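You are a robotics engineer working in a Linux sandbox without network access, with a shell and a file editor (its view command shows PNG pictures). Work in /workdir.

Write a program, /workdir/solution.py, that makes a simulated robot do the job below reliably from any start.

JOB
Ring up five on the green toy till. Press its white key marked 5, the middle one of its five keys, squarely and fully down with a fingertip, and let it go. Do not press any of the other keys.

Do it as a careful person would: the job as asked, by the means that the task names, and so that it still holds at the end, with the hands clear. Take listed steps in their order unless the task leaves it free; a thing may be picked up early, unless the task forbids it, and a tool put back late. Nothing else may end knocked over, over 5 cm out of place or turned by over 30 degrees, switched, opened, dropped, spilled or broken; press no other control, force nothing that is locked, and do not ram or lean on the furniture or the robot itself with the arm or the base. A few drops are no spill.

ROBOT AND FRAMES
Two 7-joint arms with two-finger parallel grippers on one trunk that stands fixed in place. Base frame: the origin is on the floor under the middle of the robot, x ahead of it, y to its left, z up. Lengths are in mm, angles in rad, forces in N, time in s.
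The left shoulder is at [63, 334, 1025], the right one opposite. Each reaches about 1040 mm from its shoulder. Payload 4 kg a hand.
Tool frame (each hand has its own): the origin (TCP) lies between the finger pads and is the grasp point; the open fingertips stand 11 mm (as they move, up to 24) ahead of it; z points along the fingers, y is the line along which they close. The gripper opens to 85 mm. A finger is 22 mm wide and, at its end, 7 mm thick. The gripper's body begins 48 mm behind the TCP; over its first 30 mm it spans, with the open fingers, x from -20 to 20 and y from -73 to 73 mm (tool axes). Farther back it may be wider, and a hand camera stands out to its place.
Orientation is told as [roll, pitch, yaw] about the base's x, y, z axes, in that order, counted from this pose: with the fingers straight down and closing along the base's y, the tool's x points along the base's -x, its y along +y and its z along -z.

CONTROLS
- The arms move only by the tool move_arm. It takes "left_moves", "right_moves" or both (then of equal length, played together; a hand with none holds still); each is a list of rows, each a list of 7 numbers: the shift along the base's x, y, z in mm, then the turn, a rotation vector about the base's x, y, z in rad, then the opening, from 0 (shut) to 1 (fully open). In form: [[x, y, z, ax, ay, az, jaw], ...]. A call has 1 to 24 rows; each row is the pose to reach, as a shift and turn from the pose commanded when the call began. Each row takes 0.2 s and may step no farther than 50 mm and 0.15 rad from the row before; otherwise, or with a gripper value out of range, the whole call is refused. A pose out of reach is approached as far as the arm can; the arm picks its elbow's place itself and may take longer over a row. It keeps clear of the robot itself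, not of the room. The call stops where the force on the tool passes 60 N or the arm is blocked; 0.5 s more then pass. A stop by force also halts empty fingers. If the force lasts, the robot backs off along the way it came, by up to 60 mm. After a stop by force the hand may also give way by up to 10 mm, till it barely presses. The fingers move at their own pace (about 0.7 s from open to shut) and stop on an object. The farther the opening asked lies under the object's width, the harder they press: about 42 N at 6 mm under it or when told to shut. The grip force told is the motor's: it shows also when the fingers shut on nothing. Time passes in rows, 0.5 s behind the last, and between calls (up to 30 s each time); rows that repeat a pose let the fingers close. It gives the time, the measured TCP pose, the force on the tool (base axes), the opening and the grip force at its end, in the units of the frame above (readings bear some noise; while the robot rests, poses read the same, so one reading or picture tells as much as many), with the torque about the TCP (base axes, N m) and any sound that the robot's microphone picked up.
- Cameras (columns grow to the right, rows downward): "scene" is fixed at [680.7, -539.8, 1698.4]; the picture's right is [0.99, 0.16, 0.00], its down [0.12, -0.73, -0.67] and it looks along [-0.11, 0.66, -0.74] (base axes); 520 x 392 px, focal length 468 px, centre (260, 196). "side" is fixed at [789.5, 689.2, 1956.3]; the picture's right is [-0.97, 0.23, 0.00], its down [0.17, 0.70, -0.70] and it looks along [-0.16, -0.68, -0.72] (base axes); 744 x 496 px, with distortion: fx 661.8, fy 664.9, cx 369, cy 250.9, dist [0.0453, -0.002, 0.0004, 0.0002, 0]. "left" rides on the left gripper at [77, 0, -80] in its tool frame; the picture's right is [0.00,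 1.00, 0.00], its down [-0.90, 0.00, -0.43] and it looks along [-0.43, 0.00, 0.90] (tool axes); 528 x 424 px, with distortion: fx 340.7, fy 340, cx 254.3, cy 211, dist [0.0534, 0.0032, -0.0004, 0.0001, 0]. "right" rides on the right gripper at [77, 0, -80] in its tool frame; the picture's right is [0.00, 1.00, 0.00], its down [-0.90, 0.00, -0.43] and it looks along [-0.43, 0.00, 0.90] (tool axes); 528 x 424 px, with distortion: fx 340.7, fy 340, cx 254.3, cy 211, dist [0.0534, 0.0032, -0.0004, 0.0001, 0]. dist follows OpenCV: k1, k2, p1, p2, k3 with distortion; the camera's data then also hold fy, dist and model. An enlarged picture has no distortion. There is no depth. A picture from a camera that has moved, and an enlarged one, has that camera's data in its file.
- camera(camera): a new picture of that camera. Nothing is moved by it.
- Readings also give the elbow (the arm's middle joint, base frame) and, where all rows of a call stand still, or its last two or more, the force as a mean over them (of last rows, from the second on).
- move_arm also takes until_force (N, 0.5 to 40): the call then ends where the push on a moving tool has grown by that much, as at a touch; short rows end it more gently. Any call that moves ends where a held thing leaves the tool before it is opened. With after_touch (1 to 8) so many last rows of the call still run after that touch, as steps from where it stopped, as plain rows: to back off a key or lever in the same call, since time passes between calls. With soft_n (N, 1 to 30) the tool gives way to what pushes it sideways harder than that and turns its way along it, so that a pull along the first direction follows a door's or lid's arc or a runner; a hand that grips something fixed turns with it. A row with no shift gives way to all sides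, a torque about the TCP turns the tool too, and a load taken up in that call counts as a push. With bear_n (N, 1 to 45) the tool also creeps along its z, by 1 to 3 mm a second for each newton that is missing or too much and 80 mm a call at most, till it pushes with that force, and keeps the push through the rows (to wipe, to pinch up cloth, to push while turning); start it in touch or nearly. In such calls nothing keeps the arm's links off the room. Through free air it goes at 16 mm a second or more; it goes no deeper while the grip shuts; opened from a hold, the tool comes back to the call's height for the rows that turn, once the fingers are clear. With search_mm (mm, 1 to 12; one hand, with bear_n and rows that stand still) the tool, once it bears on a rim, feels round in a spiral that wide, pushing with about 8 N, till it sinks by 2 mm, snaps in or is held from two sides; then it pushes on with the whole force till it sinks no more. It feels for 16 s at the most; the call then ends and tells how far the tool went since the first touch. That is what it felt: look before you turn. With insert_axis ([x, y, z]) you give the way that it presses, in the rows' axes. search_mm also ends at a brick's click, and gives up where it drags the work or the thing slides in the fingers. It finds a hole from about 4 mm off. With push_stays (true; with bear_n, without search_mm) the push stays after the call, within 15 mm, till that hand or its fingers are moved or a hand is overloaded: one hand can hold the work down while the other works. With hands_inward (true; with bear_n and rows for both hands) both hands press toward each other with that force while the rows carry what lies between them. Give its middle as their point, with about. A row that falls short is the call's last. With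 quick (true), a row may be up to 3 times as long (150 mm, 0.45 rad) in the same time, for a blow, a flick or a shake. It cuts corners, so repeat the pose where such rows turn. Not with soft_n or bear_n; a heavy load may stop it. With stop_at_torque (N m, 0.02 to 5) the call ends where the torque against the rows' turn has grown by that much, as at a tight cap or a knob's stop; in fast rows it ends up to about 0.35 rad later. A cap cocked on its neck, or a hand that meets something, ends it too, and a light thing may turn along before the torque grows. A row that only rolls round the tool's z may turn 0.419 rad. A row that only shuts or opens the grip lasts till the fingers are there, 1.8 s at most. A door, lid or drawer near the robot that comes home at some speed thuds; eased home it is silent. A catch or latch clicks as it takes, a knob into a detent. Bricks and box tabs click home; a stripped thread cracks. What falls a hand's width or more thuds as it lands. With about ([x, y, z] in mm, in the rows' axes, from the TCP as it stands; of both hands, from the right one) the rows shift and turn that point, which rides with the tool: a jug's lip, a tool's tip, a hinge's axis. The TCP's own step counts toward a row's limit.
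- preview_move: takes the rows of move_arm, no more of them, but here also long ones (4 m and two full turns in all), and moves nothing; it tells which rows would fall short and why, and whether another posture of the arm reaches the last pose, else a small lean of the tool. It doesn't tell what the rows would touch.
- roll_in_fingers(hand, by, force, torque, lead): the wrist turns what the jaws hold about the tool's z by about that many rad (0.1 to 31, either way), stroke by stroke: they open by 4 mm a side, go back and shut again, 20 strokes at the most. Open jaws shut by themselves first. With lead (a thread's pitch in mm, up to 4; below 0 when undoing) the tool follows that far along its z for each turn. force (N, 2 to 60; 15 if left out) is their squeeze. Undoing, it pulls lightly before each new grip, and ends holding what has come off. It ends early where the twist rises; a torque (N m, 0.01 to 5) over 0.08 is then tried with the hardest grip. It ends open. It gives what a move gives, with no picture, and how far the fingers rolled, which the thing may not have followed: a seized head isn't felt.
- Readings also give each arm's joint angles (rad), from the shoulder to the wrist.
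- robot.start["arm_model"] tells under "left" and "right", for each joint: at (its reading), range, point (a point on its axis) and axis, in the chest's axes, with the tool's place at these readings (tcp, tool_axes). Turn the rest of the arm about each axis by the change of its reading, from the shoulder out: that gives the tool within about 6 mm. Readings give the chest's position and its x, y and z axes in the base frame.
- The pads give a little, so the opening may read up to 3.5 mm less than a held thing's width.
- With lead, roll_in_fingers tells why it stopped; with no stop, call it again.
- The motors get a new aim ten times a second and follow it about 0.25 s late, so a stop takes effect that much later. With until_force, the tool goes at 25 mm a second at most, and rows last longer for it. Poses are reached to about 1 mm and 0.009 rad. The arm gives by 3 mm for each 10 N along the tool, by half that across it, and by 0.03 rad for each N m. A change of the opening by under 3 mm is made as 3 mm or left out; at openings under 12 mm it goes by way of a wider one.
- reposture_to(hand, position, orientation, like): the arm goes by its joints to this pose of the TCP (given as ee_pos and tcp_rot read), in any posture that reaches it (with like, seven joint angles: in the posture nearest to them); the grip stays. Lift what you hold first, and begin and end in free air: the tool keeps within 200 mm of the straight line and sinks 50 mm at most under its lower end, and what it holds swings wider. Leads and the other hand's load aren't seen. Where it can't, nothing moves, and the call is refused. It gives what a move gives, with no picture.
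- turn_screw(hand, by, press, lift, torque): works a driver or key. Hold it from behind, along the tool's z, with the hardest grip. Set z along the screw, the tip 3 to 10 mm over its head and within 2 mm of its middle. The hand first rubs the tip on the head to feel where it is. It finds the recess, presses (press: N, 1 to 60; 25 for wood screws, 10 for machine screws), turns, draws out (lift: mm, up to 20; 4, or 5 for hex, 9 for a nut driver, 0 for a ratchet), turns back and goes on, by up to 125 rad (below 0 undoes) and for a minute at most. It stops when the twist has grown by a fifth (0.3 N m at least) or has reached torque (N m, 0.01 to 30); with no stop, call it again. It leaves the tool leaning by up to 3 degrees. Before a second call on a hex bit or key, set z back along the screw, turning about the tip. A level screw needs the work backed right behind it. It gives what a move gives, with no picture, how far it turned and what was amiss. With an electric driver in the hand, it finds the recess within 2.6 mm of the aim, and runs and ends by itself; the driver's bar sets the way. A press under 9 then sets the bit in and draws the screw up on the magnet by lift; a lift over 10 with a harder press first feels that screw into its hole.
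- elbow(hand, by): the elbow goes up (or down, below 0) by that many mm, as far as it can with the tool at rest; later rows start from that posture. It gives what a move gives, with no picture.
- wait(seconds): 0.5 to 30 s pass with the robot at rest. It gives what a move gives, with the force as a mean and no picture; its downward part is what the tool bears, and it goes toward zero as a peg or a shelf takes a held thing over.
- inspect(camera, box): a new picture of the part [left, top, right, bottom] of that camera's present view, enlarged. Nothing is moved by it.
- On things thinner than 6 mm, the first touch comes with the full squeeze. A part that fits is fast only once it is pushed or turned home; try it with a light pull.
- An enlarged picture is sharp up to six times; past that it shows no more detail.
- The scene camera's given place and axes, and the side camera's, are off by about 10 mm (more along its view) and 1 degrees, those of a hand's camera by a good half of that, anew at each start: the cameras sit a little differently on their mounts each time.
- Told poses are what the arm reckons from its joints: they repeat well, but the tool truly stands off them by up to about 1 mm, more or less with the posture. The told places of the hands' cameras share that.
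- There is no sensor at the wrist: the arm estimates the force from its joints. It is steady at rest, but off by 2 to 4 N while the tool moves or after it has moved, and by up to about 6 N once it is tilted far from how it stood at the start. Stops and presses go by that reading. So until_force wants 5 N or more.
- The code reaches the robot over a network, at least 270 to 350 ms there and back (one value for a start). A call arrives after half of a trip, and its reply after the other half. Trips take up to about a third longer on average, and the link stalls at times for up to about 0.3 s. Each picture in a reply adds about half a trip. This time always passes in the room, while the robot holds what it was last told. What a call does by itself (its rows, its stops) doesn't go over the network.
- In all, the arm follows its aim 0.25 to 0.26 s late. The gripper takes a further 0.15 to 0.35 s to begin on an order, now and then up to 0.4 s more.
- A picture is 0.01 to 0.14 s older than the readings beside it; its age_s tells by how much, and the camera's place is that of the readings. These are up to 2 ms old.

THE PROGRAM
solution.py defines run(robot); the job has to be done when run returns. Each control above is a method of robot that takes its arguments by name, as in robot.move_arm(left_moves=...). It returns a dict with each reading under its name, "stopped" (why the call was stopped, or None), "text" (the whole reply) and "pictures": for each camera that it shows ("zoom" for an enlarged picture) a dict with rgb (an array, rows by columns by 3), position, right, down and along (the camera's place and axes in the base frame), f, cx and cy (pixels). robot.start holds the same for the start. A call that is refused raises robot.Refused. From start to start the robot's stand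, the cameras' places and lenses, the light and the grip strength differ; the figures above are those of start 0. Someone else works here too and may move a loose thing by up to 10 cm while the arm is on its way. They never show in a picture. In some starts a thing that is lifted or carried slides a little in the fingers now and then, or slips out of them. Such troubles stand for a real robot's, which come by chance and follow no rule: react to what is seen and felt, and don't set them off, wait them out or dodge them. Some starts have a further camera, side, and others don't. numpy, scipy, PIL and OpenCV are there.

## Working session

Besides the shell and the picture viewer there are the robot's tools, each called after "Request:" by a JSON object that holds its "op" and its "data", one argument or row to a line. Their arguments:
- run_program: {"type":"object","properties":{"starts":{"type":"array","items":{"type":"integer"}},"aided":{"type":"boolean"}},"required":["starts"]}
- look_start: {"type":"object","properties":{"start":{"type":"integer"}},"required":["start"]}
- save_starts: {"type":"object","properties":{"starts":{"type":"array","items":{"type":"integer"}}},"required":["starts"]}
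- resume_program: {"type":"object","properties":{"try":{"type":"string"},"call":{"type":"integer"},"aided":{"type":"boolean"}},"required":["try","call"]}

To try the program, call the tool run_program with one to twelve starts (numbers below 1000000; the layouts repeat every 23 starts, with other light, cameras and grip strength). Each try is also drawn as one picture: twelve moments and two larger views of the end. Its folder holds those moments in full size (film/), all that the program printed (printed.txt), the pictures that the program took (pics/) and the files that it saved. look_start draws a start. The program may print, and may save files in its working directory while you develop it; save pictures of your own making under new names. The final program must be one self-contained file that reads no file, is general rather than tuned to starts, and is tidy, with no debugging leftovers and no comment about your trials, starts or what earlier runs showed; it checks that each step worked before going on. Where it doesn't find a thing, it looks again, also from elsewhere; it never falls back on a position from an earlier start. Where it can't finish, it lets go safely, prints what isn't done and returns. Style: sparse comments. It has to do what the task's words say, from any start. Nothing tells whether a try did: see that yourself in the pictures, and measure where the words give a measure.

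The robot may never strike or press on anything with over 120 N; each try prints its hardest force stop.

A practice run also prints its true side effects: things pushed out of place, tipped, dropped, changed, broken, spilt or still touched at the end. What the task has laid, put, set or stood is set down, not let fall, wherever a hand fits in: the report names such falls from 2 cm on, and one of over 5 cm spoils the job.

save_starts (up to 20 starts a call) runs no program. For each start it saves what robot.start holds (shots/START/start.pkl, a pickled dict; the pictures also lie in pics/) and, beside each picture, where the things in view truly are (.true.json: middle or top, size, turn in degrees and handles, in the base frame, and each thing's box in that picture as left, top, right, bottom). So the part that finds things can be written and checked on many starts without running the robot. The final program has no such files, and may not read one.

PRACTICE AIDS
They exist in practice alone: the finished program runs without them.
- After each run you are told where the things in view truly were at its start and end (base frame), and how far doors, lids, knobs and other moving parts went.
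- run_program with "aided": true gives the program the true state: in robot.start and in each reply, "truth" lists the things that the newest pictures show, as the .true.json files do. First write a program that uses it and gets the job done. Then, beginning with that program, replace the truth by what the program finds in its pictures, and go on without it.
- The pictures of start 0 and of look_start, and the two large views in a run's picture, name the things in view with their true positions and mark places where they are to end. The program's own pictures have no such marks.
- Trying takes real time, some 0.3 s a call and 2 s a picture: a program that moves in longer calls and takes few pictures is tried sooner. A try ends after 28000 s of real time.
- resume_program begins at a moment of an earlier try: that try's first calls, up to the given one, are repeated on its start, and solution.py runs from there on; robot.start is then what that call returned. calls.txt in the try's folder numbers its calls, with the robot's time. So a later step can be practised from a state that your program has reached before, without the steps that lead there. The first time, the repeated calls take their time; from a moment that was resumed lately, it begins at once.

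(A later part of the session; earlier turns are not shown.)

Request:
{"op": "run_program", "data": {
  "starts": [300,301,302,303,304,305,306,307,308,309,310,311]
}}

```text
start 300: the program ran to its end; ended at 43 s after 26 calls; force stops 0; side effects: none; picture: runs/017_start300/film.png
truly, at the start (base frame, mm): toy till five key middle [880.0, 50.0, 993.0], slid to -0.0 (shut 0.0, open 2.0)
truly, at the end (base frame, mm): toy till five key middle [880.0, 50.0, 993.0], slid to -0.0 (shut 0.0, open 2.0); toy till one key middle [880.0, 120.0, 993.0], slid to -0.0 (shut 0.0, open 2.0)
truly, parts that move: toy till five key slides from 0 (shut) to 2 (open) mm: -0 at the start, -0 to 2 on the way, -0 at the end; toy till one key slides from 0 (shut) to 2 (open) mm: -0 at the start, -0 to -0 on the way, -0 at the end; toy till two key slides from 0 (shut) to 2 (open) mm: -0 at the start, -0 to -0 on the way, -0 at the end; toy till ten key slides from 0 (shut) to 2 (open) mm: -0 at the start, -0 to -0 on the way, -0 at the end; toy till sale key slides from 0 (shut) to 2 (open) mm: -0 at the start, -0 to -0 on the way, -0 at the end; toy till drawer slides from 0 (shut) to 100 (open) mm: 0 at the start, 0 to 0.1 on the way, 0 at the end; washing machine program dial turns from 0 (shut) to 315 (open) degrees: 0 at the start, 0 to 0 on the way, 0 at the end; washing machine power button slides from 0 (shut) to 2 (open) mm: -0 at the start, -0 to -0 on the way, -0 at the end
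Five is rung up.

start 301: the program ran to its end; ended at 44 s after 25 calls; force stops 0; side effects: none; picture: runs/017_start301/film.png
truly, at the start (base frame, mm): toy till five key middle [880.0, 0.0, 993.0], slid to -0.0 (shut 0.0, open 2.0)
truly, at the end (base frame, mm): toy till five key middle [880.0, 0.0, 993.0], slid to -0.0 (shut 0.0, open 2.0)
truly, parts that move: toy till five key slides from 0 (shut) to 2 (open) mm: -0 at the start, -0 to 2 on the way, -0 at the end; toy till ten key slides from 0 (shut) to 2 (open) mm: -0 at the start, -0 to -0 on the way, -0 at the end; toy till sale key slides from 0 (shut) to 2 (open) mm: -0 at the start, -0 to -0 on the way, -0 at the end; toy till two key slides from 0 (shut) to 2 (open) mm: -0 at the start, -0 to -0 on the way, -0 at the end; toy till one key slides from 0 (shut) to 2 (open) mm: -0 at the start, -0 to -0 on the way, -0 at the end; toy till drawer slides from 0 (shut) to 100 (open) mm: 0 at the start, 0 to 0.1 on the way, 0 at the end; washing machine power button slides from 0 (shut) to 2 (open) mm: -0 at the start, -0 to -0 on the way, -0 at the end; washing machine program dial turns from 0 (shut) to 315 (open) degrees: 0 at the start, 0 to 0 on the way, 0 at the end
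Five is rung up.

start 302: the program ran to its end; ended at 41 s after 25 calls; force stops 0; side effects: none; picture: runs/017_start302/film.png
truly, at the start (base frame, mm): toy till five key middle [880.0, -50.0, 993.0], slid to -0.0 (shut 0.0, open 2.0)
truly, at the end (base frame, mm): toy till five key middle [880.0, -50.0, 993.0], slid to -0.0 (shut 0.0, open 2.0)
truly, parts that move: toy till five key slides from 0 (shut) to 2 (open) mm: -0 at the start, -0 to 2 on the way, -0 at the end; toy till ten key slides from 0 (shut) to 2 (open) mm: -0 at the start, -0 to -0 on the way, -0 at the end; toy till sale key slides from 0 (shut) to 2 (open) mm: -0 at the start, -0 to -0 on the way, -0 at the end; toy till two key slides from 0 (shut) to 2 (open) mm: -0 at the start, -0 to -0 on the way, -0 at the end; toy till one key slides from 0 (shut) to 2 (open) mm: -0 at the start, -0 to -0 on the way, -0 at the end; toy till drawer slides from 0 (shut) to 100 (open) mm: 0 at the start, 0 to 0.1 on the way, 0 at the end; washing machine program dial turns from 0 (shut) to 315 (open) degrees: 0 at the start, 0 to 0 on the way, 0 at the end; washing machine power button slides from 0 (shut) to 2 (open) mm: -0 at the start, -0 to -0 on the way, -0 at the end
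Five is rung up.

start 303: the program ran to its end; ended at 45 s after 26 calls; force stops 0; side effects: none; picture: runs/017_start303/film.png
truly, at the start (base frame, mm): toy till five key middle [880.0, 50.0, 993.0], slid to -0.0 (shut 0.0, open 2.0)
truly, at the end (base frame, mm): toy till five key middle [880.0, 50.0, 993.0], slid to -0.0 (shut 0.0, open 2.0)
truly, parts that move: toy till five key slides from 0 (shut) to 2 (open) mm: -0 at the start, -0 to 2 on the way, -0 at the end; toy till one key slides from 0 (shut) to 2 (open) mm: -0 at the start, -0 to -0 on the way, -0 at the end; toy till two key slides from 0 (shut) to 2 (open) mm: -0 at the start, -0 to -0 on the way, -0 at the end; toy till ten key slides from 0 (shut) to 2 (open) mm: -0 at the start, -0 to -0 on the way, -0 at the end; toy till sale key slides from 0 (shut) to 2 (open) mm: -0 at the start, -0 to -0 on the way, -0 at the end; toy till drawer slides from 0 (shut) to 100 (open) mm: 0 at the start, 0 to 0.1 on the way, 0 at the end; washing machine program dial turns from 0 (shut) to 315 (open) degrees: 0 at the start, 0 to 0 on the way, 0 at the end; washing machine power button slides from 0 (shut) to 2 (open) mm: -0 at the start, -0 to -0 on the way, -0 at the end
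Five is rung up.

start 304: the program ran to its end; ended at 43 s after 25 calls; force stops 0; side effects: none; picture: runs/017_start304/film.png
truly, at the start (base frame, mm): toy till five key middle [880.0, 0.0, 993.0], slid to -0.0 (shut 0.0, open 2.0)
truly, at the end (base frame, mm): toy till five key middle [880.0, 0.0, 993.0], slid to -0.0 (shut 0.0, open 2.0)
truly, parts that move: toy till five key slides from 0 (shut) to 2 (open) mm: -0 at the start, -0 to 2 on the way, -0 at the end; toy till sale key slides from 0 (shut) to 2 (open) mm: -0 at the start, -0 to -0 on the way, -0 at the end; toy till ten key slides from 0 (shut) to 2 (open) mm: -0 at the start, -0 to -0 on the way, -0 at the end; toy till two key slides from 0 (shut) to 2 (open) mm: -0 at the start, -0 to -0 on the way, -0 at the end; toy till one key slides from 0 (shut) to 2 (open) mm: -0 at the start, -0 to -0 on the way, -0 at the end; toy till drawer slides from 0 (shut) to 100 (open) mm: 0 at the start, 0 to 0.1 on the way, 0 at the end; washing machine power button slides from 0 (shut) to 2 (open) mm: -0 at the start, -0 to -0 on the way, -0 at the end; washing machine program dial turns from 0 (shut) to 315 (open) degrees: 0 at the start, 0 to 0 on the way, 0 at the end
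Five is rung up.

start 305: the program ran to its end; ended at 43 s after 26 calls; force stops 0; side effects: none; picture: runs/017_start305/film.png
truly, at the start (base frame, mm): toy till five key middle [880.0, -50.0, 993.0], slid to -0.0 (shut 0.0, open 2.0)
truly, at the end (base frame, mm): toy till five key middle [880.0, -50.0, 993.0], slid to -0.0 (shut 0.0, open 2.0); toy till sale key middle [880.0, -120.0, 993.0], slid to -0.0 (shut 0.0, open 2.0)
truly, parts that move: toy till five key slides from 0 (shut) to 2 (open) mm: -0 at the start, -0 to 2 on the way, -0 at the end; toy till ten key slides from 0 (shut) to 2 (open) mm: -0 at the start, -0 to -0 on the way, -0 at the end; toy till sale key slides from 0 (shut) to 2 (open) mm: -0 at the start, -0 to -0 on the way, -0 at the end; toy till two key slides from 0 (shut) to 2 (open) mm: -0 at the start, -0 to -0 on the way, -0 at the end; toy till one key slides from 0 (shut) to 2 (open) mm: -0 at the start, -0 to -0 on the way, -0 at the end; toy till drawer slides from 0 (shut) to 100 (open) mm: 0 at the start, 0 to 0.1 on the way, 0 at the end; washing machine program dial turns from 0 (shut) to 315 (open) degrees: 0 at the start, 0 to 0 on the way, 0 at the end; washing machine power button slides from 0 (shut) to 2 (open) mm: -0 at the start, -0 to -0 on the way, -0 at the end
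Five is rung up.

start 306: the program ran to its end; ended at 46 s after 26 calls; force stops 0; side effects: none; picture: runs/017_start306/film.png
truly, at the start (base frame, mm): toy till five key middle [880.0, 50.0, 993.0], slid to -0.0 (shut 0.0, open 2.0)
truly, at the end (base frame, mm): toy till five key middle [880.0, 50.0, 993.0], slid to -0.0 (shut 0.0, open 2.0)
truly, parts that move: toy till five key slides from 0 (shut) to 2 (open) mm: -0 at the start, -0 to 2 on the way, -0 at the end; toy till two key slides from 0 (shut) to 2 (open) mm: -0 at the start, -0 to -0 on the way, -0 at the end; toy till one key slides from 0 (shut) to 2 (open) mm: -0 at the start, -0 to -0 on the way, -0 at the end; toy till ten key slides from 0 (shut) to 2 (open) mm: -0 at the start, -0 to -0 on the way, -0 at the end; toy till sale key slides from 0 (shut) to 2 (open) mm: -0 at the start, -0 to -0 on the way, -0 at the end; toy till drawer slides from 0 (shut) to 100 (open) mm: 0 at the start, 0 to 0.1 on the way, 0 at the end; washing machine program dial turns from 0 (shut) to 315 (open) degrees: 0 at the start, 0 to 0 on the way, 0 at the end; washing machine power button slides from 0 (shut) to 2 (open) mm: -0 at the start, -0 to -0 on the way, -0 at the end
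Five is rung up.

start 307: the program ran to its end; ended at 44 s after 26 calls; force stops 0; side effects: none; picture: runs/017_start307/film.png
truly, at the start (base frame, mm): toy till five key middle [880.0, 0.0, 993.0], slid to -0.0 (shut 0.0, open 2.0)
truly, at the end (base frame, mm): toy till five key middle [880.0, 0.0, 993.0], slid to -0.0 (shut 0.0, open 2.0)
truly, parts that move: toy till five key slides from 0 (shut) to 2 (open) mm: -0 at the start, -0 to 2 on the way, -0 at the end; toy till one key slides from 0 (shut) to 2 (open) mm: -0 at the start, -0 to -0 on the way, -0 at the end; toy till two key slides from 0 (shut) to 2 (open) mm: -0 at the start, -0 to -0 on the way, -0 at the end; toy till ten key slides from 0 (shut) to 2 (open) mm: -0 at the start, -0 to -0 on the way, -0 at the end; toy till sale key slides from 0 (shut) to 2 (open) mm: -0 at the start, -0 to -0 on the way, -0 at the end; toy till drawer slides from 0 (shut) to 100 (open) mm: 0 at the start, 0 to 0.1 on the way, 0 at the end; washing machine program dial turns from 0 (shut) to 315 (open) degrees: 0 at the start, 0 to 0 on the way, 0 at the end; washing machine power button slides from 0 (shut) to 2 (open) mm: -0 at the start, -0 to -0 on the way, -0 at the end
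Five is rung up.

start 308: the program ran to its end; ended at 41 s after 25 calls; force stops 0; side effects: none; picture: runs/017_start308/film.png
truly, at the start (base frame, mm): toy till five key middle [880.0, -50.0, 993.0], slid to -0.0 (shut 0.0, open 2.0)
truly, at the end (base frame, mm): toy till five key middle [880.0, -50.0, 993.0], slid to -0.0 (shut 0.0, open 2.0)
truly, parts that move: toy till five key slides from 0 (shut) to 2 (open) mm: -0 at the start, -0 to 2 on the way, -0 at the end; toy till ten key slides from 0 (shut) to 2 (open) mm: -0 at the start, -0 to -0 on the way, -0 at the end; toy till sale key slides from 0 (shut) to 2 (open) mm: -0 at the start, -0 to -0 on the way, -0 at the end; toy till two key slides from 0 (shut) to 2 (open) mm: -0 at the start, -0 to -0 on the way, -0 at the end; toy till one key slides from 0 (shut) to 2 (open) mm: -0 at the start, -0 to -0 on the way, -0 at the end; toy till drawer slides from 0 (shut) to 100 (open) mm: 0 at the start, 0 to 0.1 on the way, 0 at the end; washing machine program dial turns from 0 (shut) to 315 (open) degrees: 0 at the start, 0 to 0 on the way, 0 at the end; washing machine power button slides from 0 (shut) to 2 (open) mm: -0 at the start, -0 to -0 on the way, -0 at the end
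Five is rung up.

start 309: the program ran to its end; ended at 42 s after 25 calls; force stops 0; side effects: none; picture: runs/017_start309/film.png
truly, at the start (base frame, mm): toy till five key middle [880.0, 50.0, 993.0], slid to -0.0 (shut 0.0, open 2.0)
truly, at the end (base frame, mm): toy till five key middle [880.0, 50.0, 993.0], slid to -0.0 (shut 0.0, open 2.0)
truly, parts that move: toy till five key slides from 0 (shut) to 2 (open) mm: -0 at the start, -0 to 2 on the way, -0 at the end; toy till two key slides from 0 (shut) to 2 (open) mm: -0 at the start, -0 to -0 on the way, -0 at the end; toy till one key slides from 0 (shut) to 2 (open) mm: -0 at the start, -0 to -0 on the way, -0 at the end; toy till ten key slides from 0 (shut) to 2 (open) mm: -0 at the start, -0 to -0 on the way, -0 at the end; toy till sale key slides from 0 (shut) to 2 (open) mm: -0 at the start, -0 to -0 on the way, -0 at the end; toy till drawer slides from 0 (shut) to 100 (open) mm: 0 at the start, 0 to 0.1 on the way, 0 at the end; washing machine program dial turns from 0 (shut) to 315 (open) degrees: 0 at the start, 0 to 0 on the way, 0 at the end; washing machine power button slides from 0 (shut) to 2 (open) mm: -0 at the start, -0 to -0 on the way, -0 at the end
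Five is rung up.

start 310: the program ran to its end; ended at 41 s after 25 calls; force stops 0; side effects: none; picture: runs/017_start310/film.png
truly, at the start (base frame, mm): toy till five key middle [880.0, 0.0, 993.0], slid to -0.0 (shut 0.0, open 2.0)
truly, at the end (base frame, mm): toy till five key middle [880.0, 0.0, 993.0], slid to -0.0 (shut 0.0, open 2.0)
truly, parts that move: toy till five key slides from 0 (shut) to 2 (open) mm: -0 at the start, -0 to 2 on the way, -0 at the end; toy till one key slides from 0 (shut) to 2 (open) mm: -0 at the start, -0 to -0 on the way, -0 at the end; toy till two key slides from 0 (shut) to 2 (open) mm: -0 at the start, -0 to -0 on the way, -0 at the end; toy till ten key slides from 0 (shut) to 2 (open) mm: -0 at the start, -0 to -0 on the way, -0 at the end; toy till sale key slides from 0 (shut) to 2 (open) mm: -0 at the start, -0 to -0 on the way, -0 at the end; toy till drawer slides from 0 (shut) to 100 (open) mm: 0 at the start, 0 to 0.1 on the way, 0 at the end; washing machine program dial turns from 0 (shut) to 315 (open) degrees: 0 at the start, 0 to 0 on the way, 0 at the end; washing machine power button slides from 0 (shut) to 2 (open) mm: -0 at the start, -0 to -0 on the way, -0 at the end
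Five is rung up.

start 311: the program ran to its end; ended at 41 s after 25 calls; force stops 0; side effects: none; picture: runs/017_start311/film.png
truly, at the start (base frame, mm): toy till five key middle [880.0, -50.0, 993.0], slid to -0.0 (shut 0.0, open 2.0)
truly, at the end (base frame, mm): toy till five key middle [880.0, -50.0, 993.0], slid to -0.0 (shut 0.0, open 2.0)
truly, parts that move: toy till five key slides from 0 (shut) to 2 (open) mm: -0 at the start, -0 to 2 on the way, -0 at the end; toy till ten key slides from 0 (shut) to 2 (open) mm: -0 at the start, -0 to -0 on the way, -0 at the end; toy till sale key slides from 0 (shut) to 2 (open) mm: -0 at the start, -0 to -0 on the way, -0 at the end; toy till two key slides from 0 (shut) to 2 (open) mm: -0 at the start, -0 to -0 on the way, -0 at the end; toy till one key slides from 0 (shut) to 2 (open) mm: -0 at the start, -0 to -0 on the way, -0 at the end; toy till drawer slides from 0 (shut) to 100 (open) mm: 0 at the start, 0 to 0.1 on the way, 0.1 at the end; washing machine program dial turns from 0 (shut) to 315 (open) degrees: 0 at the start, 0 to 0 on the way, 0 at the end; washing machine power button slides from 0 (shut) to 2 (open) mm: -0 at the start, -0 to -0 on the way, -0 at the end
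Five is rung up.
```

Request:
{"op": "run_program", "data": {
  "starts": [312,313,314,315,316,317,318,319,320,321,322,654321]
}}

```text
start 312: the program ran to its end; ended at 41 s after 25 calls; force stops 0; side effects: none; picture: runs/018_start312/film.png
truly, at the start (base frame, mm): toy till five key middle [880.0, 50.0, 993.0], slid to -0.0 (shut 0.0, open 2.0)
truly, at the end (base frame, mm): toy till five key middle [880.0, 50.0, 993.0], slid to -0.0 (shut 0.0, open 2.0)
truly, parts that move: toy till five key slides from 0 (shut) to 2 (open) mm: -0 at the start, -0 to 2 on the way, -0 at the end; toy till one key slides from 0 (shut) to 2 (open) mm: -0 at the start, -0 to -0 on the way, -0 at the end; toy till two key slides from 0 (shut) to 2 (open) mm: -0 at the start, -0 to -0 on the way, -0 at the end; toy till ten key slides from 0 (shut) to 2 (open) mm: -0 at the start, -0 to -0 on the way, -0 at the end; toy till sale key slides from 0 (shut) to 2 (open) mm: -0 at the start, -0 to -0 on the way, -0 at the end; toy till drawer slides from 0 (shut) to 100 (open) mm: 0 at the start, 0 to 0.1 on the way, 0 at the end; washing machine program dial turns from 0 (shut) to 315 (open) degrees: 0 at the start, 0 to 0 on the way, 0 at the end; washing machine power button slides from 0 (shut) to 2 (open) mm: -0 at the start, -0 to -0 on the way, -0 at the end
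Five is rung up.

start 313: the program ran to its end; ended at 47 s after 27 calls; force stops 0; side effects: none; picture: runs/018_start313/film.png
truly, at the start (base frame, mm): toy till five key middle [880.0, 0.0, 993.0], slid to -0.0 (shut 0.0, open 2.0)
truly, at the end (base frame, mm): toy till five key middle [880.0, 0.0, 993.0], slid to -0.0 (shut 0.0, open 2.0)
truly, parts that move: toy till five key slides from 0 (shut) to 2 (open) mm: -0 at the start, -0 to 2 on the way, -0 at the end; toy till one key slides from 0 (shut) to 2 (open) mm: -0 at the start, -0 to -0 on the way, -0 at the end; toy till two key slides from 0 (shut) to 2 (open) mm: -0 at the start, -0 to -0 on the way, -0 at the end; toy till ten key slides from 0 (shut) to 2 (open) mm: -0 at the start, -0 to -0 on the way, -0 at the end; toy till sale key slides from 0 (shut) to 2 (open) mm: -0 at the start, -0 to -0 on the way, -0 at the end; toy till drawer slides from 0 (shut) to 100 (open) mm: 0 at the start, 0 to 0.1 on the way, 0 at the end; washing machine program dial turns from 0 (shut) to 315 (open) degrees: 0 at the start, 0 to 0 on the way, 0 at the end; washing machine power button slides from 0 (shut) to 2 (open) mm: -0 at the start, -0 to -0 on the way, -0 at the end
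Five is rung up.

start 314: the program ran to its end; ended at 42 s after 25 calls; force stops 0; side effects: none; picture: runs/018_start314/film.png
truly, at the start (base frame, mm): toy till five key middle [880.0, 50.0, 993.0], slid to -0.0 (shut 0.0, open 2.0)
truly, at the end (base frame, mm): toy till five key middle [880.0, 50.0, 993.0], slid to -0.0 (shut 0.0, open 2.0)
truly, parts that move: toy till five key slides from 0 (shut) to 2 (open) mm: -0 at the start, -0 to 2 on the way, -0 at the end; toy till two key slides from 0 (shut) to 2 (open) mm: -0 at the start, -0 to -0 on the way, -0 at the end; toy till one key slides from 0 (shut) to 2 (open) mm: -0 at the start, -0 to -0 on the way, -0 at the end; toy till ten key slides from 0 (shut) to 2 (open) mm: -0 at the start, -0 to -0 on the way, -0 at the end; toy till sale key slides from 0 (shut) to 2 (open) mm: -0 at the start, -0 to -0 on the way, -0 at the end; toy till drawer slides from 0 (shut) to 100 (open) mm: 0 at the start, 0 to 0.1 on the way, 0 at the end; washing machine program dial turns from 0 (shut) to 315 (open) degrees: 0 at the start, 0 to 0 on the way, 0 at the end; washing machine power button slides from 0 (shut) to 2 (open) mm: -0 at the start, -0 to -0 on the way, -0 at the end
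Five is rung up.

start 315: the program ran to its end; ended at 40 s after 25 calls; force stops 0; side effects: none; picture: runs/018_start315/film.png
truly, at the start (base frame, mm): toy till five key middle [880.0, 0.0, 993.0], slid to -0.0 (shut 0.0, open 2.0)
truly, at the end (base frame, mm): toy till five key middle [880.0, 0.0, 993.0], slid to -0.0 (shut 0.0, open 2.0)
truly, parts that move: toy till five key slides from 0 (shut) to 2 (open) mm: -0 at the start, -0 to 2 on the way, -0 at the end; toy till sale key slides from 0 (shut) to 2 (open) mm: -0 at the start, -0 to -0 on the way, -0 at the end; toy till ten key slides from 0 (shut) to 2 (open) mm: -0 at the start, -0 to -0 on the way, -0 at the end; toy till two key slides from 0 (shut) to 2 (open) mm: -0 at the start, -0 to -0 on the way, -0 at the end; toy till one key slides from 0 (shut) to 2 (open) mm: -0 at the start, -0 to -0 on the way, -0 at the end; toy till drawer slides from 0 (shut) to 100 (open) mm: 0 at the start, 0 to 0.1 on the way, 0 at the end; washing machine power button slides from 0 (shut) to 2 (open) mm: -0 at the start, -0 to -0 on the way, -0 at the end; washing machine program dial turns from 0 (shut) to 315 (open) degrees: 0 at the start, 0 to 0 on the way, 0 at the end
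Five is rung up.

start 316: the program ran to its end; ended at 44 s after 25 calls; force stops 0; side effects: none; picture: runs/018_start316/film.png
truly, at the start (base frame, mm): toy till five key middle [880.0, 50.0, 993.0], slid to -0.0 (shut 0.0, open 2.0)
truly, at the end (base frame, mm): toy till five key middle [880.0, 50.0, 993.0], slid to -0.0 (shut 0.0, open 2.0); toy till one key middle [880.0, 120.0, 993.0], slid to -0.0 (shut 0.0, open 2.0)
truly, parts that move: toy till five key slides from 0 (shut) to 2 (open) mm: -0 at the start, -0 to 2 on the way, -0 at the end; toy till two key slides from 0 (shut) to 2 (open) mm: -0 at the start, -0 to -0 on the way, -0 at the end; toy till one key slides from 0 (shut) to 2 (open) mm: -0 at the start, -0 to -0 on the way, -0 at the end; toy till ten key slides from 0 (shut) to 2 (open) mm: -0 at the start, -0 to -0 on the way, -0 at the end; toy till sale key slides from 0 (shut) to 2 (open) mm: -0 at the start, -0 to -0 on the way, -0 at the end; toy till drawer slides from 0 (shut) to 100 (open) mm: 0 at the start, 0 to 0.1 on the way, 0 at the end; washing machine program dial turns from 0 (shut) to 315 (open) degrees: 0 at the start, 0 to 0 on the way, 0 at the end; washing machine power button slides from 0 (shut) to 2 (open) mm: -0 at the start, -0 to -0 on the way, -0 at the end
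Five is rung up.

start 317: the program ran to its end; ended at 42 s after 26 calls; force stops 0; side effects: none; picture: runs/018_start317/film.png
truly, at the start (base frame, mm): toy till five key middle [880.0, 0.0, 993.0], slid to -0.0 (shut 0.0, open 2.0)
truly, at the end (base frame, mm): toy till five key middle [880.0, 0.0, 993.0], slid to -0.0 (shut 0.0, open 2.0)
truly, parts that move: toy till five key slides from 0 (shut) to 2 (open) mm: -0 at the start, -0 to 2 on the way, -0 at the end; toy till sale key slides from 0 (shut) to 2 (open) mm: -0 at the start, -0 to -0 on the way, -0 at the end; toy till ten key slides from 0 (shut) to 2 (open) mm: -0 at the start, -0 to -0 on the way, -0 at the end; toy till two key slides from 0 (shut) to 2 (open) mm: -0 at the start, -0 to -0 on the way, -0 at the end; toy till one key slides from 0 (shut) to 2 (open) mm: -0 at the start, -0 to -0 on the way, -0 at the end; toy till drawer slides from 0 (shut) to 100 (open) mm: 0 at the start, 0 to 0 on the way, 0 at the end; washing machine power button slides from 0 (shut) to 2 (open) mm: -0 at the start, -0 to -0 on the way, -0 at the end; washing machine program dial turns from 0 (shut) to 315 (open) degrees: 0 at the start, 0 to 0 on the way, 0 at the end
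Five is rung up.

start 318: the program ran to its end; ended at 43 s after 25 calls; force stops 0; side effects: none; picture: runs/018_start318/film.png
truly, at the start (base frame, mm): toy till five key middle [880.0, 50.0, 993.0], slid to -0.0 (shut 0.0, open 2.0)
truly, at the end (base frame, mm): toy till five key middle [880.0, 50.0, 993.0], slid to -0.0 (shut 0.0, open 2.0)
truly, parts that move: toy till five key slides from 0 (shut) to 2 (open) mm: -0 at the start, -0 to 2 on the way, -0 at the end; toy till two key slides from 0 (shut) to 2 (open) mm: -0 at the start, -0 to -0 on the way, -0 at the end; toy till one key slides from 0 (shut) to 2 (open) mm: -0 at the start, -0 to -0 on the way, -0 at the end; toy till ten key slides from 0 (shut) to 2 (open) mm: -0 at the start, -0 to -0 on the way, -0 at the end; toy till sale key slides from 0 (shut) to 2 (open) mm: -0 at the start, -0 to -0 on the way, -0 at the end; toy till drawer slides from 0 (shut) to 100 (open) mm: 0 at the start, 0 to 0.1 on the way, 0 at the end; washing machine program dial turns from 0 (shut) to 315 (open) degrees: 0 at the start, 0 to 0 on the way, 0 at the end; washing machine power button slides from 0 (shut) to 2 (open) mm: -0 at the start, -0 to -0 on the way, -0 at the end
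Five is rung up.

start 319: the program ran to its end; ended at 44 s after 26 calls; force stops 0; side effects: none; picture: runs/018_start319/film.png
truly, at the start (base frame, mm): toy till five key middle [880.0, 0.0, 993.0], slid to -0.0 (shut 0.0, open 2.0)
truly, at the end (base frame, mm): toy till five key middle [880.0, 0.0, 993.0], slid to -0.0 (shut 0.0, open 2.0)
truly, parts that move: toy till five key slides from 0 (shut) to 2 (open) mm: -0 at the start, -0 to 2 on the way, -0 at the end; toy till sale key slides from 0 (shut) to 2 (open) mm: -0 at the start, -0 to -0 on the way, -0 at the end; toy till ten key slides from 0 (shut) to 2 (open) mm: -0 at the start, -0 to -0 on the way, -0 at the end; toy till two key slides from 0 (shut) to 2 (open) mm: -0 at the start, -0 to -0 on the way, -0 at the end; toy till one key slides from 0 (shut) to 2 (open) mm: -0 at the start, -0 to -0 on the way, -0 at the end; toy till drawer slides from 0 (shut) to 100 (open) mm: 0 at the start, 0 to 0 on the way, 0 at the end; washing machine power button slides from 0 (shut) to 2 (open) mm: -0 at the start, -0 to -0 on the way, -0 at the end; washing machine program dial turns from 0 (shut) to 315 (open) degrees: 0 at the start, 0 to 0 on the way, 0 at the end
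Five is rung up.

start 320: the program ran to its end; ended at 43 s after 25 calls; force stops 0; side effects: none; picture: runs/018_start320/film.png
truly, at the start (base frame, mm): toy till five key middle [880.0, 0.0, 993.0], slid to -0.0 (shut 0.0, open 2.0)
truly, at the end (base frame, mm): toy till five key middle [880.0, 0.0, 993.0], slid to -0.0 (shut 0.0, open 2.0)
truly, parts that move: toy till five key slides from 0 (shut) to 2 (open) mm: -0 at the start, -0 to 2 on the way, -0 at the end; toy till ten key slides from 0 (shut) to 2 (open) mm: -0 at the start, -0 to -0 on the way, -0 at the end; toy till sale key slides from 0 (shut) to 2 (open) mm: -0 at the start, -0 to -0 on the way, -0 at the end; toy till two key slides from 0 (shut) to 2 (open) mm: -0 at the start, -0 to -0 on the way, -0 at the end; toy till one key slides from 0 (shut) to 2 (open) mm: -0 at the start, -0 to -0 on the way, -0 at the end; toy till drawer slides from 0 (shut) to 100 (open) mm: 0 at the start, 0 to 0.1 on the way, 0 at the end; washing machine power button slides from 0 (shut) to 2 (open) mm: -0 at the start, -0 to -0 on the way, -0 at the end; washing machine program dial turns from 0 (shut) to 315 (open) degrees: 0 at the start, 0 to 0 on the way, 0 at the end
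Five is rung up.

start 321: the program ran to its end; ended at 42 s after 25 calls; force stops 0; side effects: none; picture: runs/018_start321/film.png
truly, at the start (base frame, mm): toy till five key middle [880.0, 0.0, 993.0], slid to -0.0 (shut 0.0, open 2.0)
truly, at the end (base frame, mm): toy till five key middle [880.0, 0.0, 993.0], slid to -0.0 (shut 0.0, open 2.0)
truly, parts that move: toy till five key slides from 0 (shut) to 2 (open) mm: -0 at the start, -0 to 2 on the way, -0 at the end; toy till sale key slides from 0 (shut) to 2 (open) mm: -0 at the start, -0 to -0 on the way, -0 at the end; toy till ten key slides from 0 (shut) to 2 (open) mm: -0 at the start, -0 to -0 on the way, -0 at the end; toy till two key slides from 0 (shut) to 2 (open) mm: -0 at the start, -0 to -0 on the way, -0 at the end; toy till one key slides from 0 (shut) to 2 (open) mm: -0 at the start, -0 to -0 on the way, -0 at the end; toy till drawer slides from 0 (shut) to 100 (open) mm: 0 at the start, 0 to 0 on the way, 0 at the end; washing machine power button slides from 0 (shut) to 2 (open) mm: -0 at the start, -0 to -0 on the way, -0 at the end; washing machine program dial turns from 0 (shut) to 315 (open) degrees: 0 at the start, 0 to 0 on the way, 0 at the end
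Five is rung up.

start 322: the program ran to its end; ended at 42 s after 25 calls; force stops 0; side effects: none; picture: runs/018_start322/film.png
truly, at the start (base frame, mm): toy till five key middle [880.0, -50.0, 993.0], slid to -0.0 (shut 0.0, open 2.0)
truly, at the end (base frame, mm): toy till five key middle [880.0, -50.0, 993.0], slid to -0.0 (shut 0.0, open 2.0); toy till sale key middle [880.0, -120.0, 993.0], slid to -0.0 (shut 0.0, open 2.0)
truly, parts that move: toy till five key slides from 0 (shut) to 2 (open) mm: -0 at the start, -0 to 2 on the way, -0 at the end; toy till ten key slides from 0 (shut) to 2 (open) mm: -0 at the start, -0 to -0 on the way, -0 at the end; toy till sale key slides from 0 (shut) to 2 (open) mm: -0 at the start, -0 to -0 on the way, -0 at the end; toy till two key slides from 0 (shut) to 2 (open) mm: -0 at the start, -0 to -0 on the way, -0 at the end; toy till one key slides from 0 (shut) to 2 (open) mm: -0 at the start, -0 to -0 on the way, -0 at the end; toy till drawer slides from 0 (shut) to 100 (open) mm: 0 at the start, 0 to 0.1 on the way, 0 at the end; washing machine program dial turns from 0 (shut) to 315 (open) degrees: 0 at the start, 0 to 0 on the way, 0 at the end; washing machine power button slides from 0 (shut) to 2 (open) mm: -0 at the start, -0 to -0 on the way, -0 at the end
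Five is rung up.

start 654321: the program ran to its end; ended at 42 s after 25 calls; force stops 0; side effects: none; picture: runs/018_start654321/film.png
truly, at the start (base frame, mm): toy till five key middle [880.0, 50.0, 993.0], slid to -0.0 (shut 0.0, open 2.0)
truly, at the end (base frame, mm): toy till five key middle [880.0, 50.0, 993.0], slid to -0.0 (shut 0.0, open 2.0)
truly, parts that move: toy till five key slides from 0 (shut) to 2 (open) mm: -0 at the start, -0 to 2 on the way, -0 at the end; toy till two key slides from 0 (shut) to 2 (open) mm: -0 at the start, -0 to -0 on the way, -0 at the end; toy till one key slides from 0 (shut) to 2 (open) mm: -0 at the start, -0 to -0 on the way, -0 at the end; toy till ten key slides from 0 (shut) to 2 (open) mm: -0 at the start, -0 to -0 on the way, -0 at the end; toy till sale key slides from 0 (shut) to 2 (open) mm: -0 at the start, -0 to -0 on the way, -0 at the end; toy till drawer slides from 0 (shut) to 100 (open) mm: 0 at the start, 0 to 0 on the way, 0 at the end; washing machine program dial turns from 0 (shut) to 315 (open) degrees: 0 at the start, 0 to 0 on the way, 0 at the end; washing machine power button slides from 0 (shut) to 2 (open) mm: -0 at the start, -0 to -0 on the way, -0 at the end
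Five is rung up.
```

```bash
cd /workdir && cat > mont2.py <<'E'
import sys,glob,cv2,numpy as np
T=[]
for run in sys.argv[1:]:
  for d in sorted(glob.glob(f'runs/{run}_*')):
    f=[f for f in sorted(glob.glob(d+'/pics/*.png')) if ('left' in f or 'right' in f) and '000_' not in f][-1]
    im=cv2.resize(cv2.imread(f),(264,212),interpolation=cv2.INTER_AREA)
    cv2.putText(im,d.split('start')[1],(4,205),0,.5,(255,255,255),1); T.append(im)
while len(T)%6: T.append(T[0]*0)
cv2.imwrite('m0.png',np.vstack([np.hstack(T[i:i+6]) for i in range(0,len(T),6)]))
E
python3 mont2.py 016 017 018; cat runs/01[678]_*/printed.txt | sort | uniq -c
```

```text
     36 Five is rung up.
```

View /workdir/m0.png

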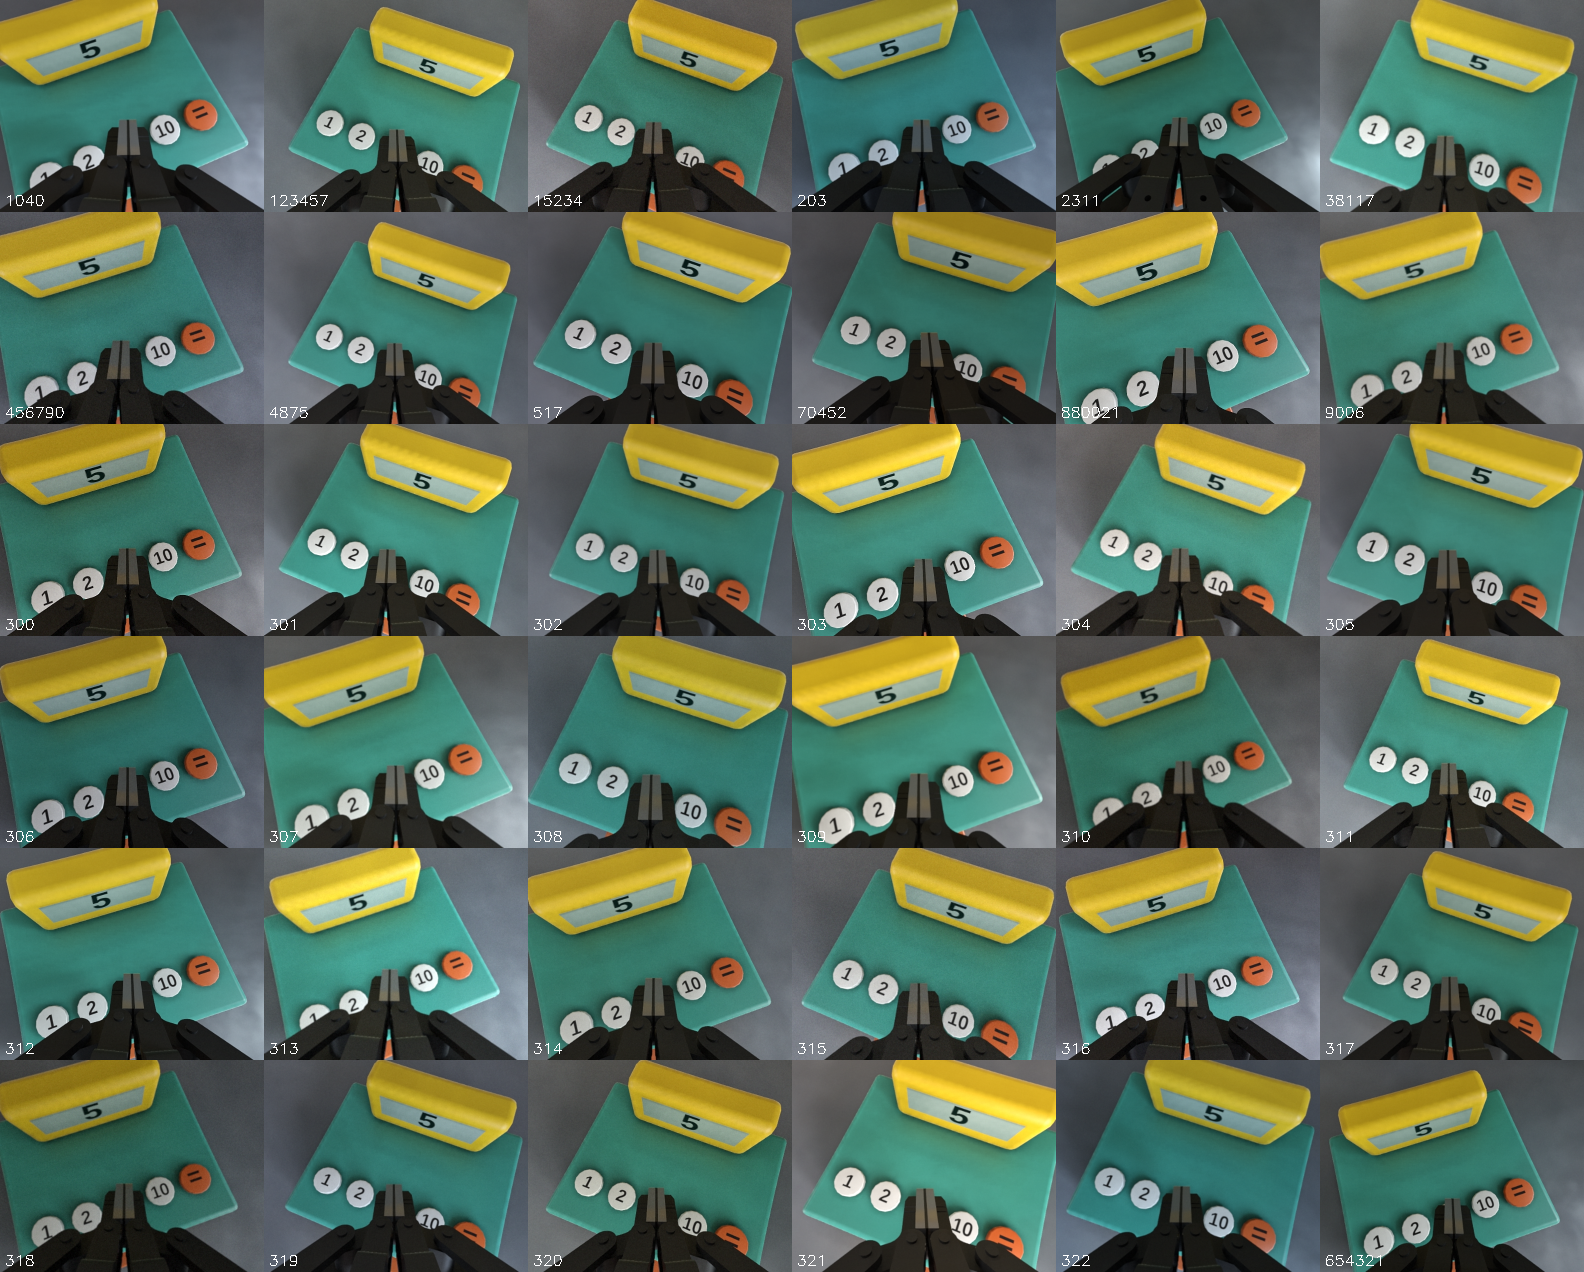

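```bash
cd /workdir && cmp solution.py runs/018_start654321/solution.py && cmp solution.py runs/016_start203/solution.py && echo identical; grep -n -E "open\(|pickle|json|truth|LOG|#" solution.py
```

```text
identical
11:KEY_RISE = 1.4  # of its top over the middle of its outline
15:FINGERTIP = np.array([-11.0, 0.0, 24.0])  # lower edge of the shut fingers, in the tool frame
22:# Hand camera views: distance, extra tilt, roll and swing in degrees, aim below the picture's centre.
30:STROKE = (13.0, 25.0)  # the arm's give takes up what the key does not travel
```

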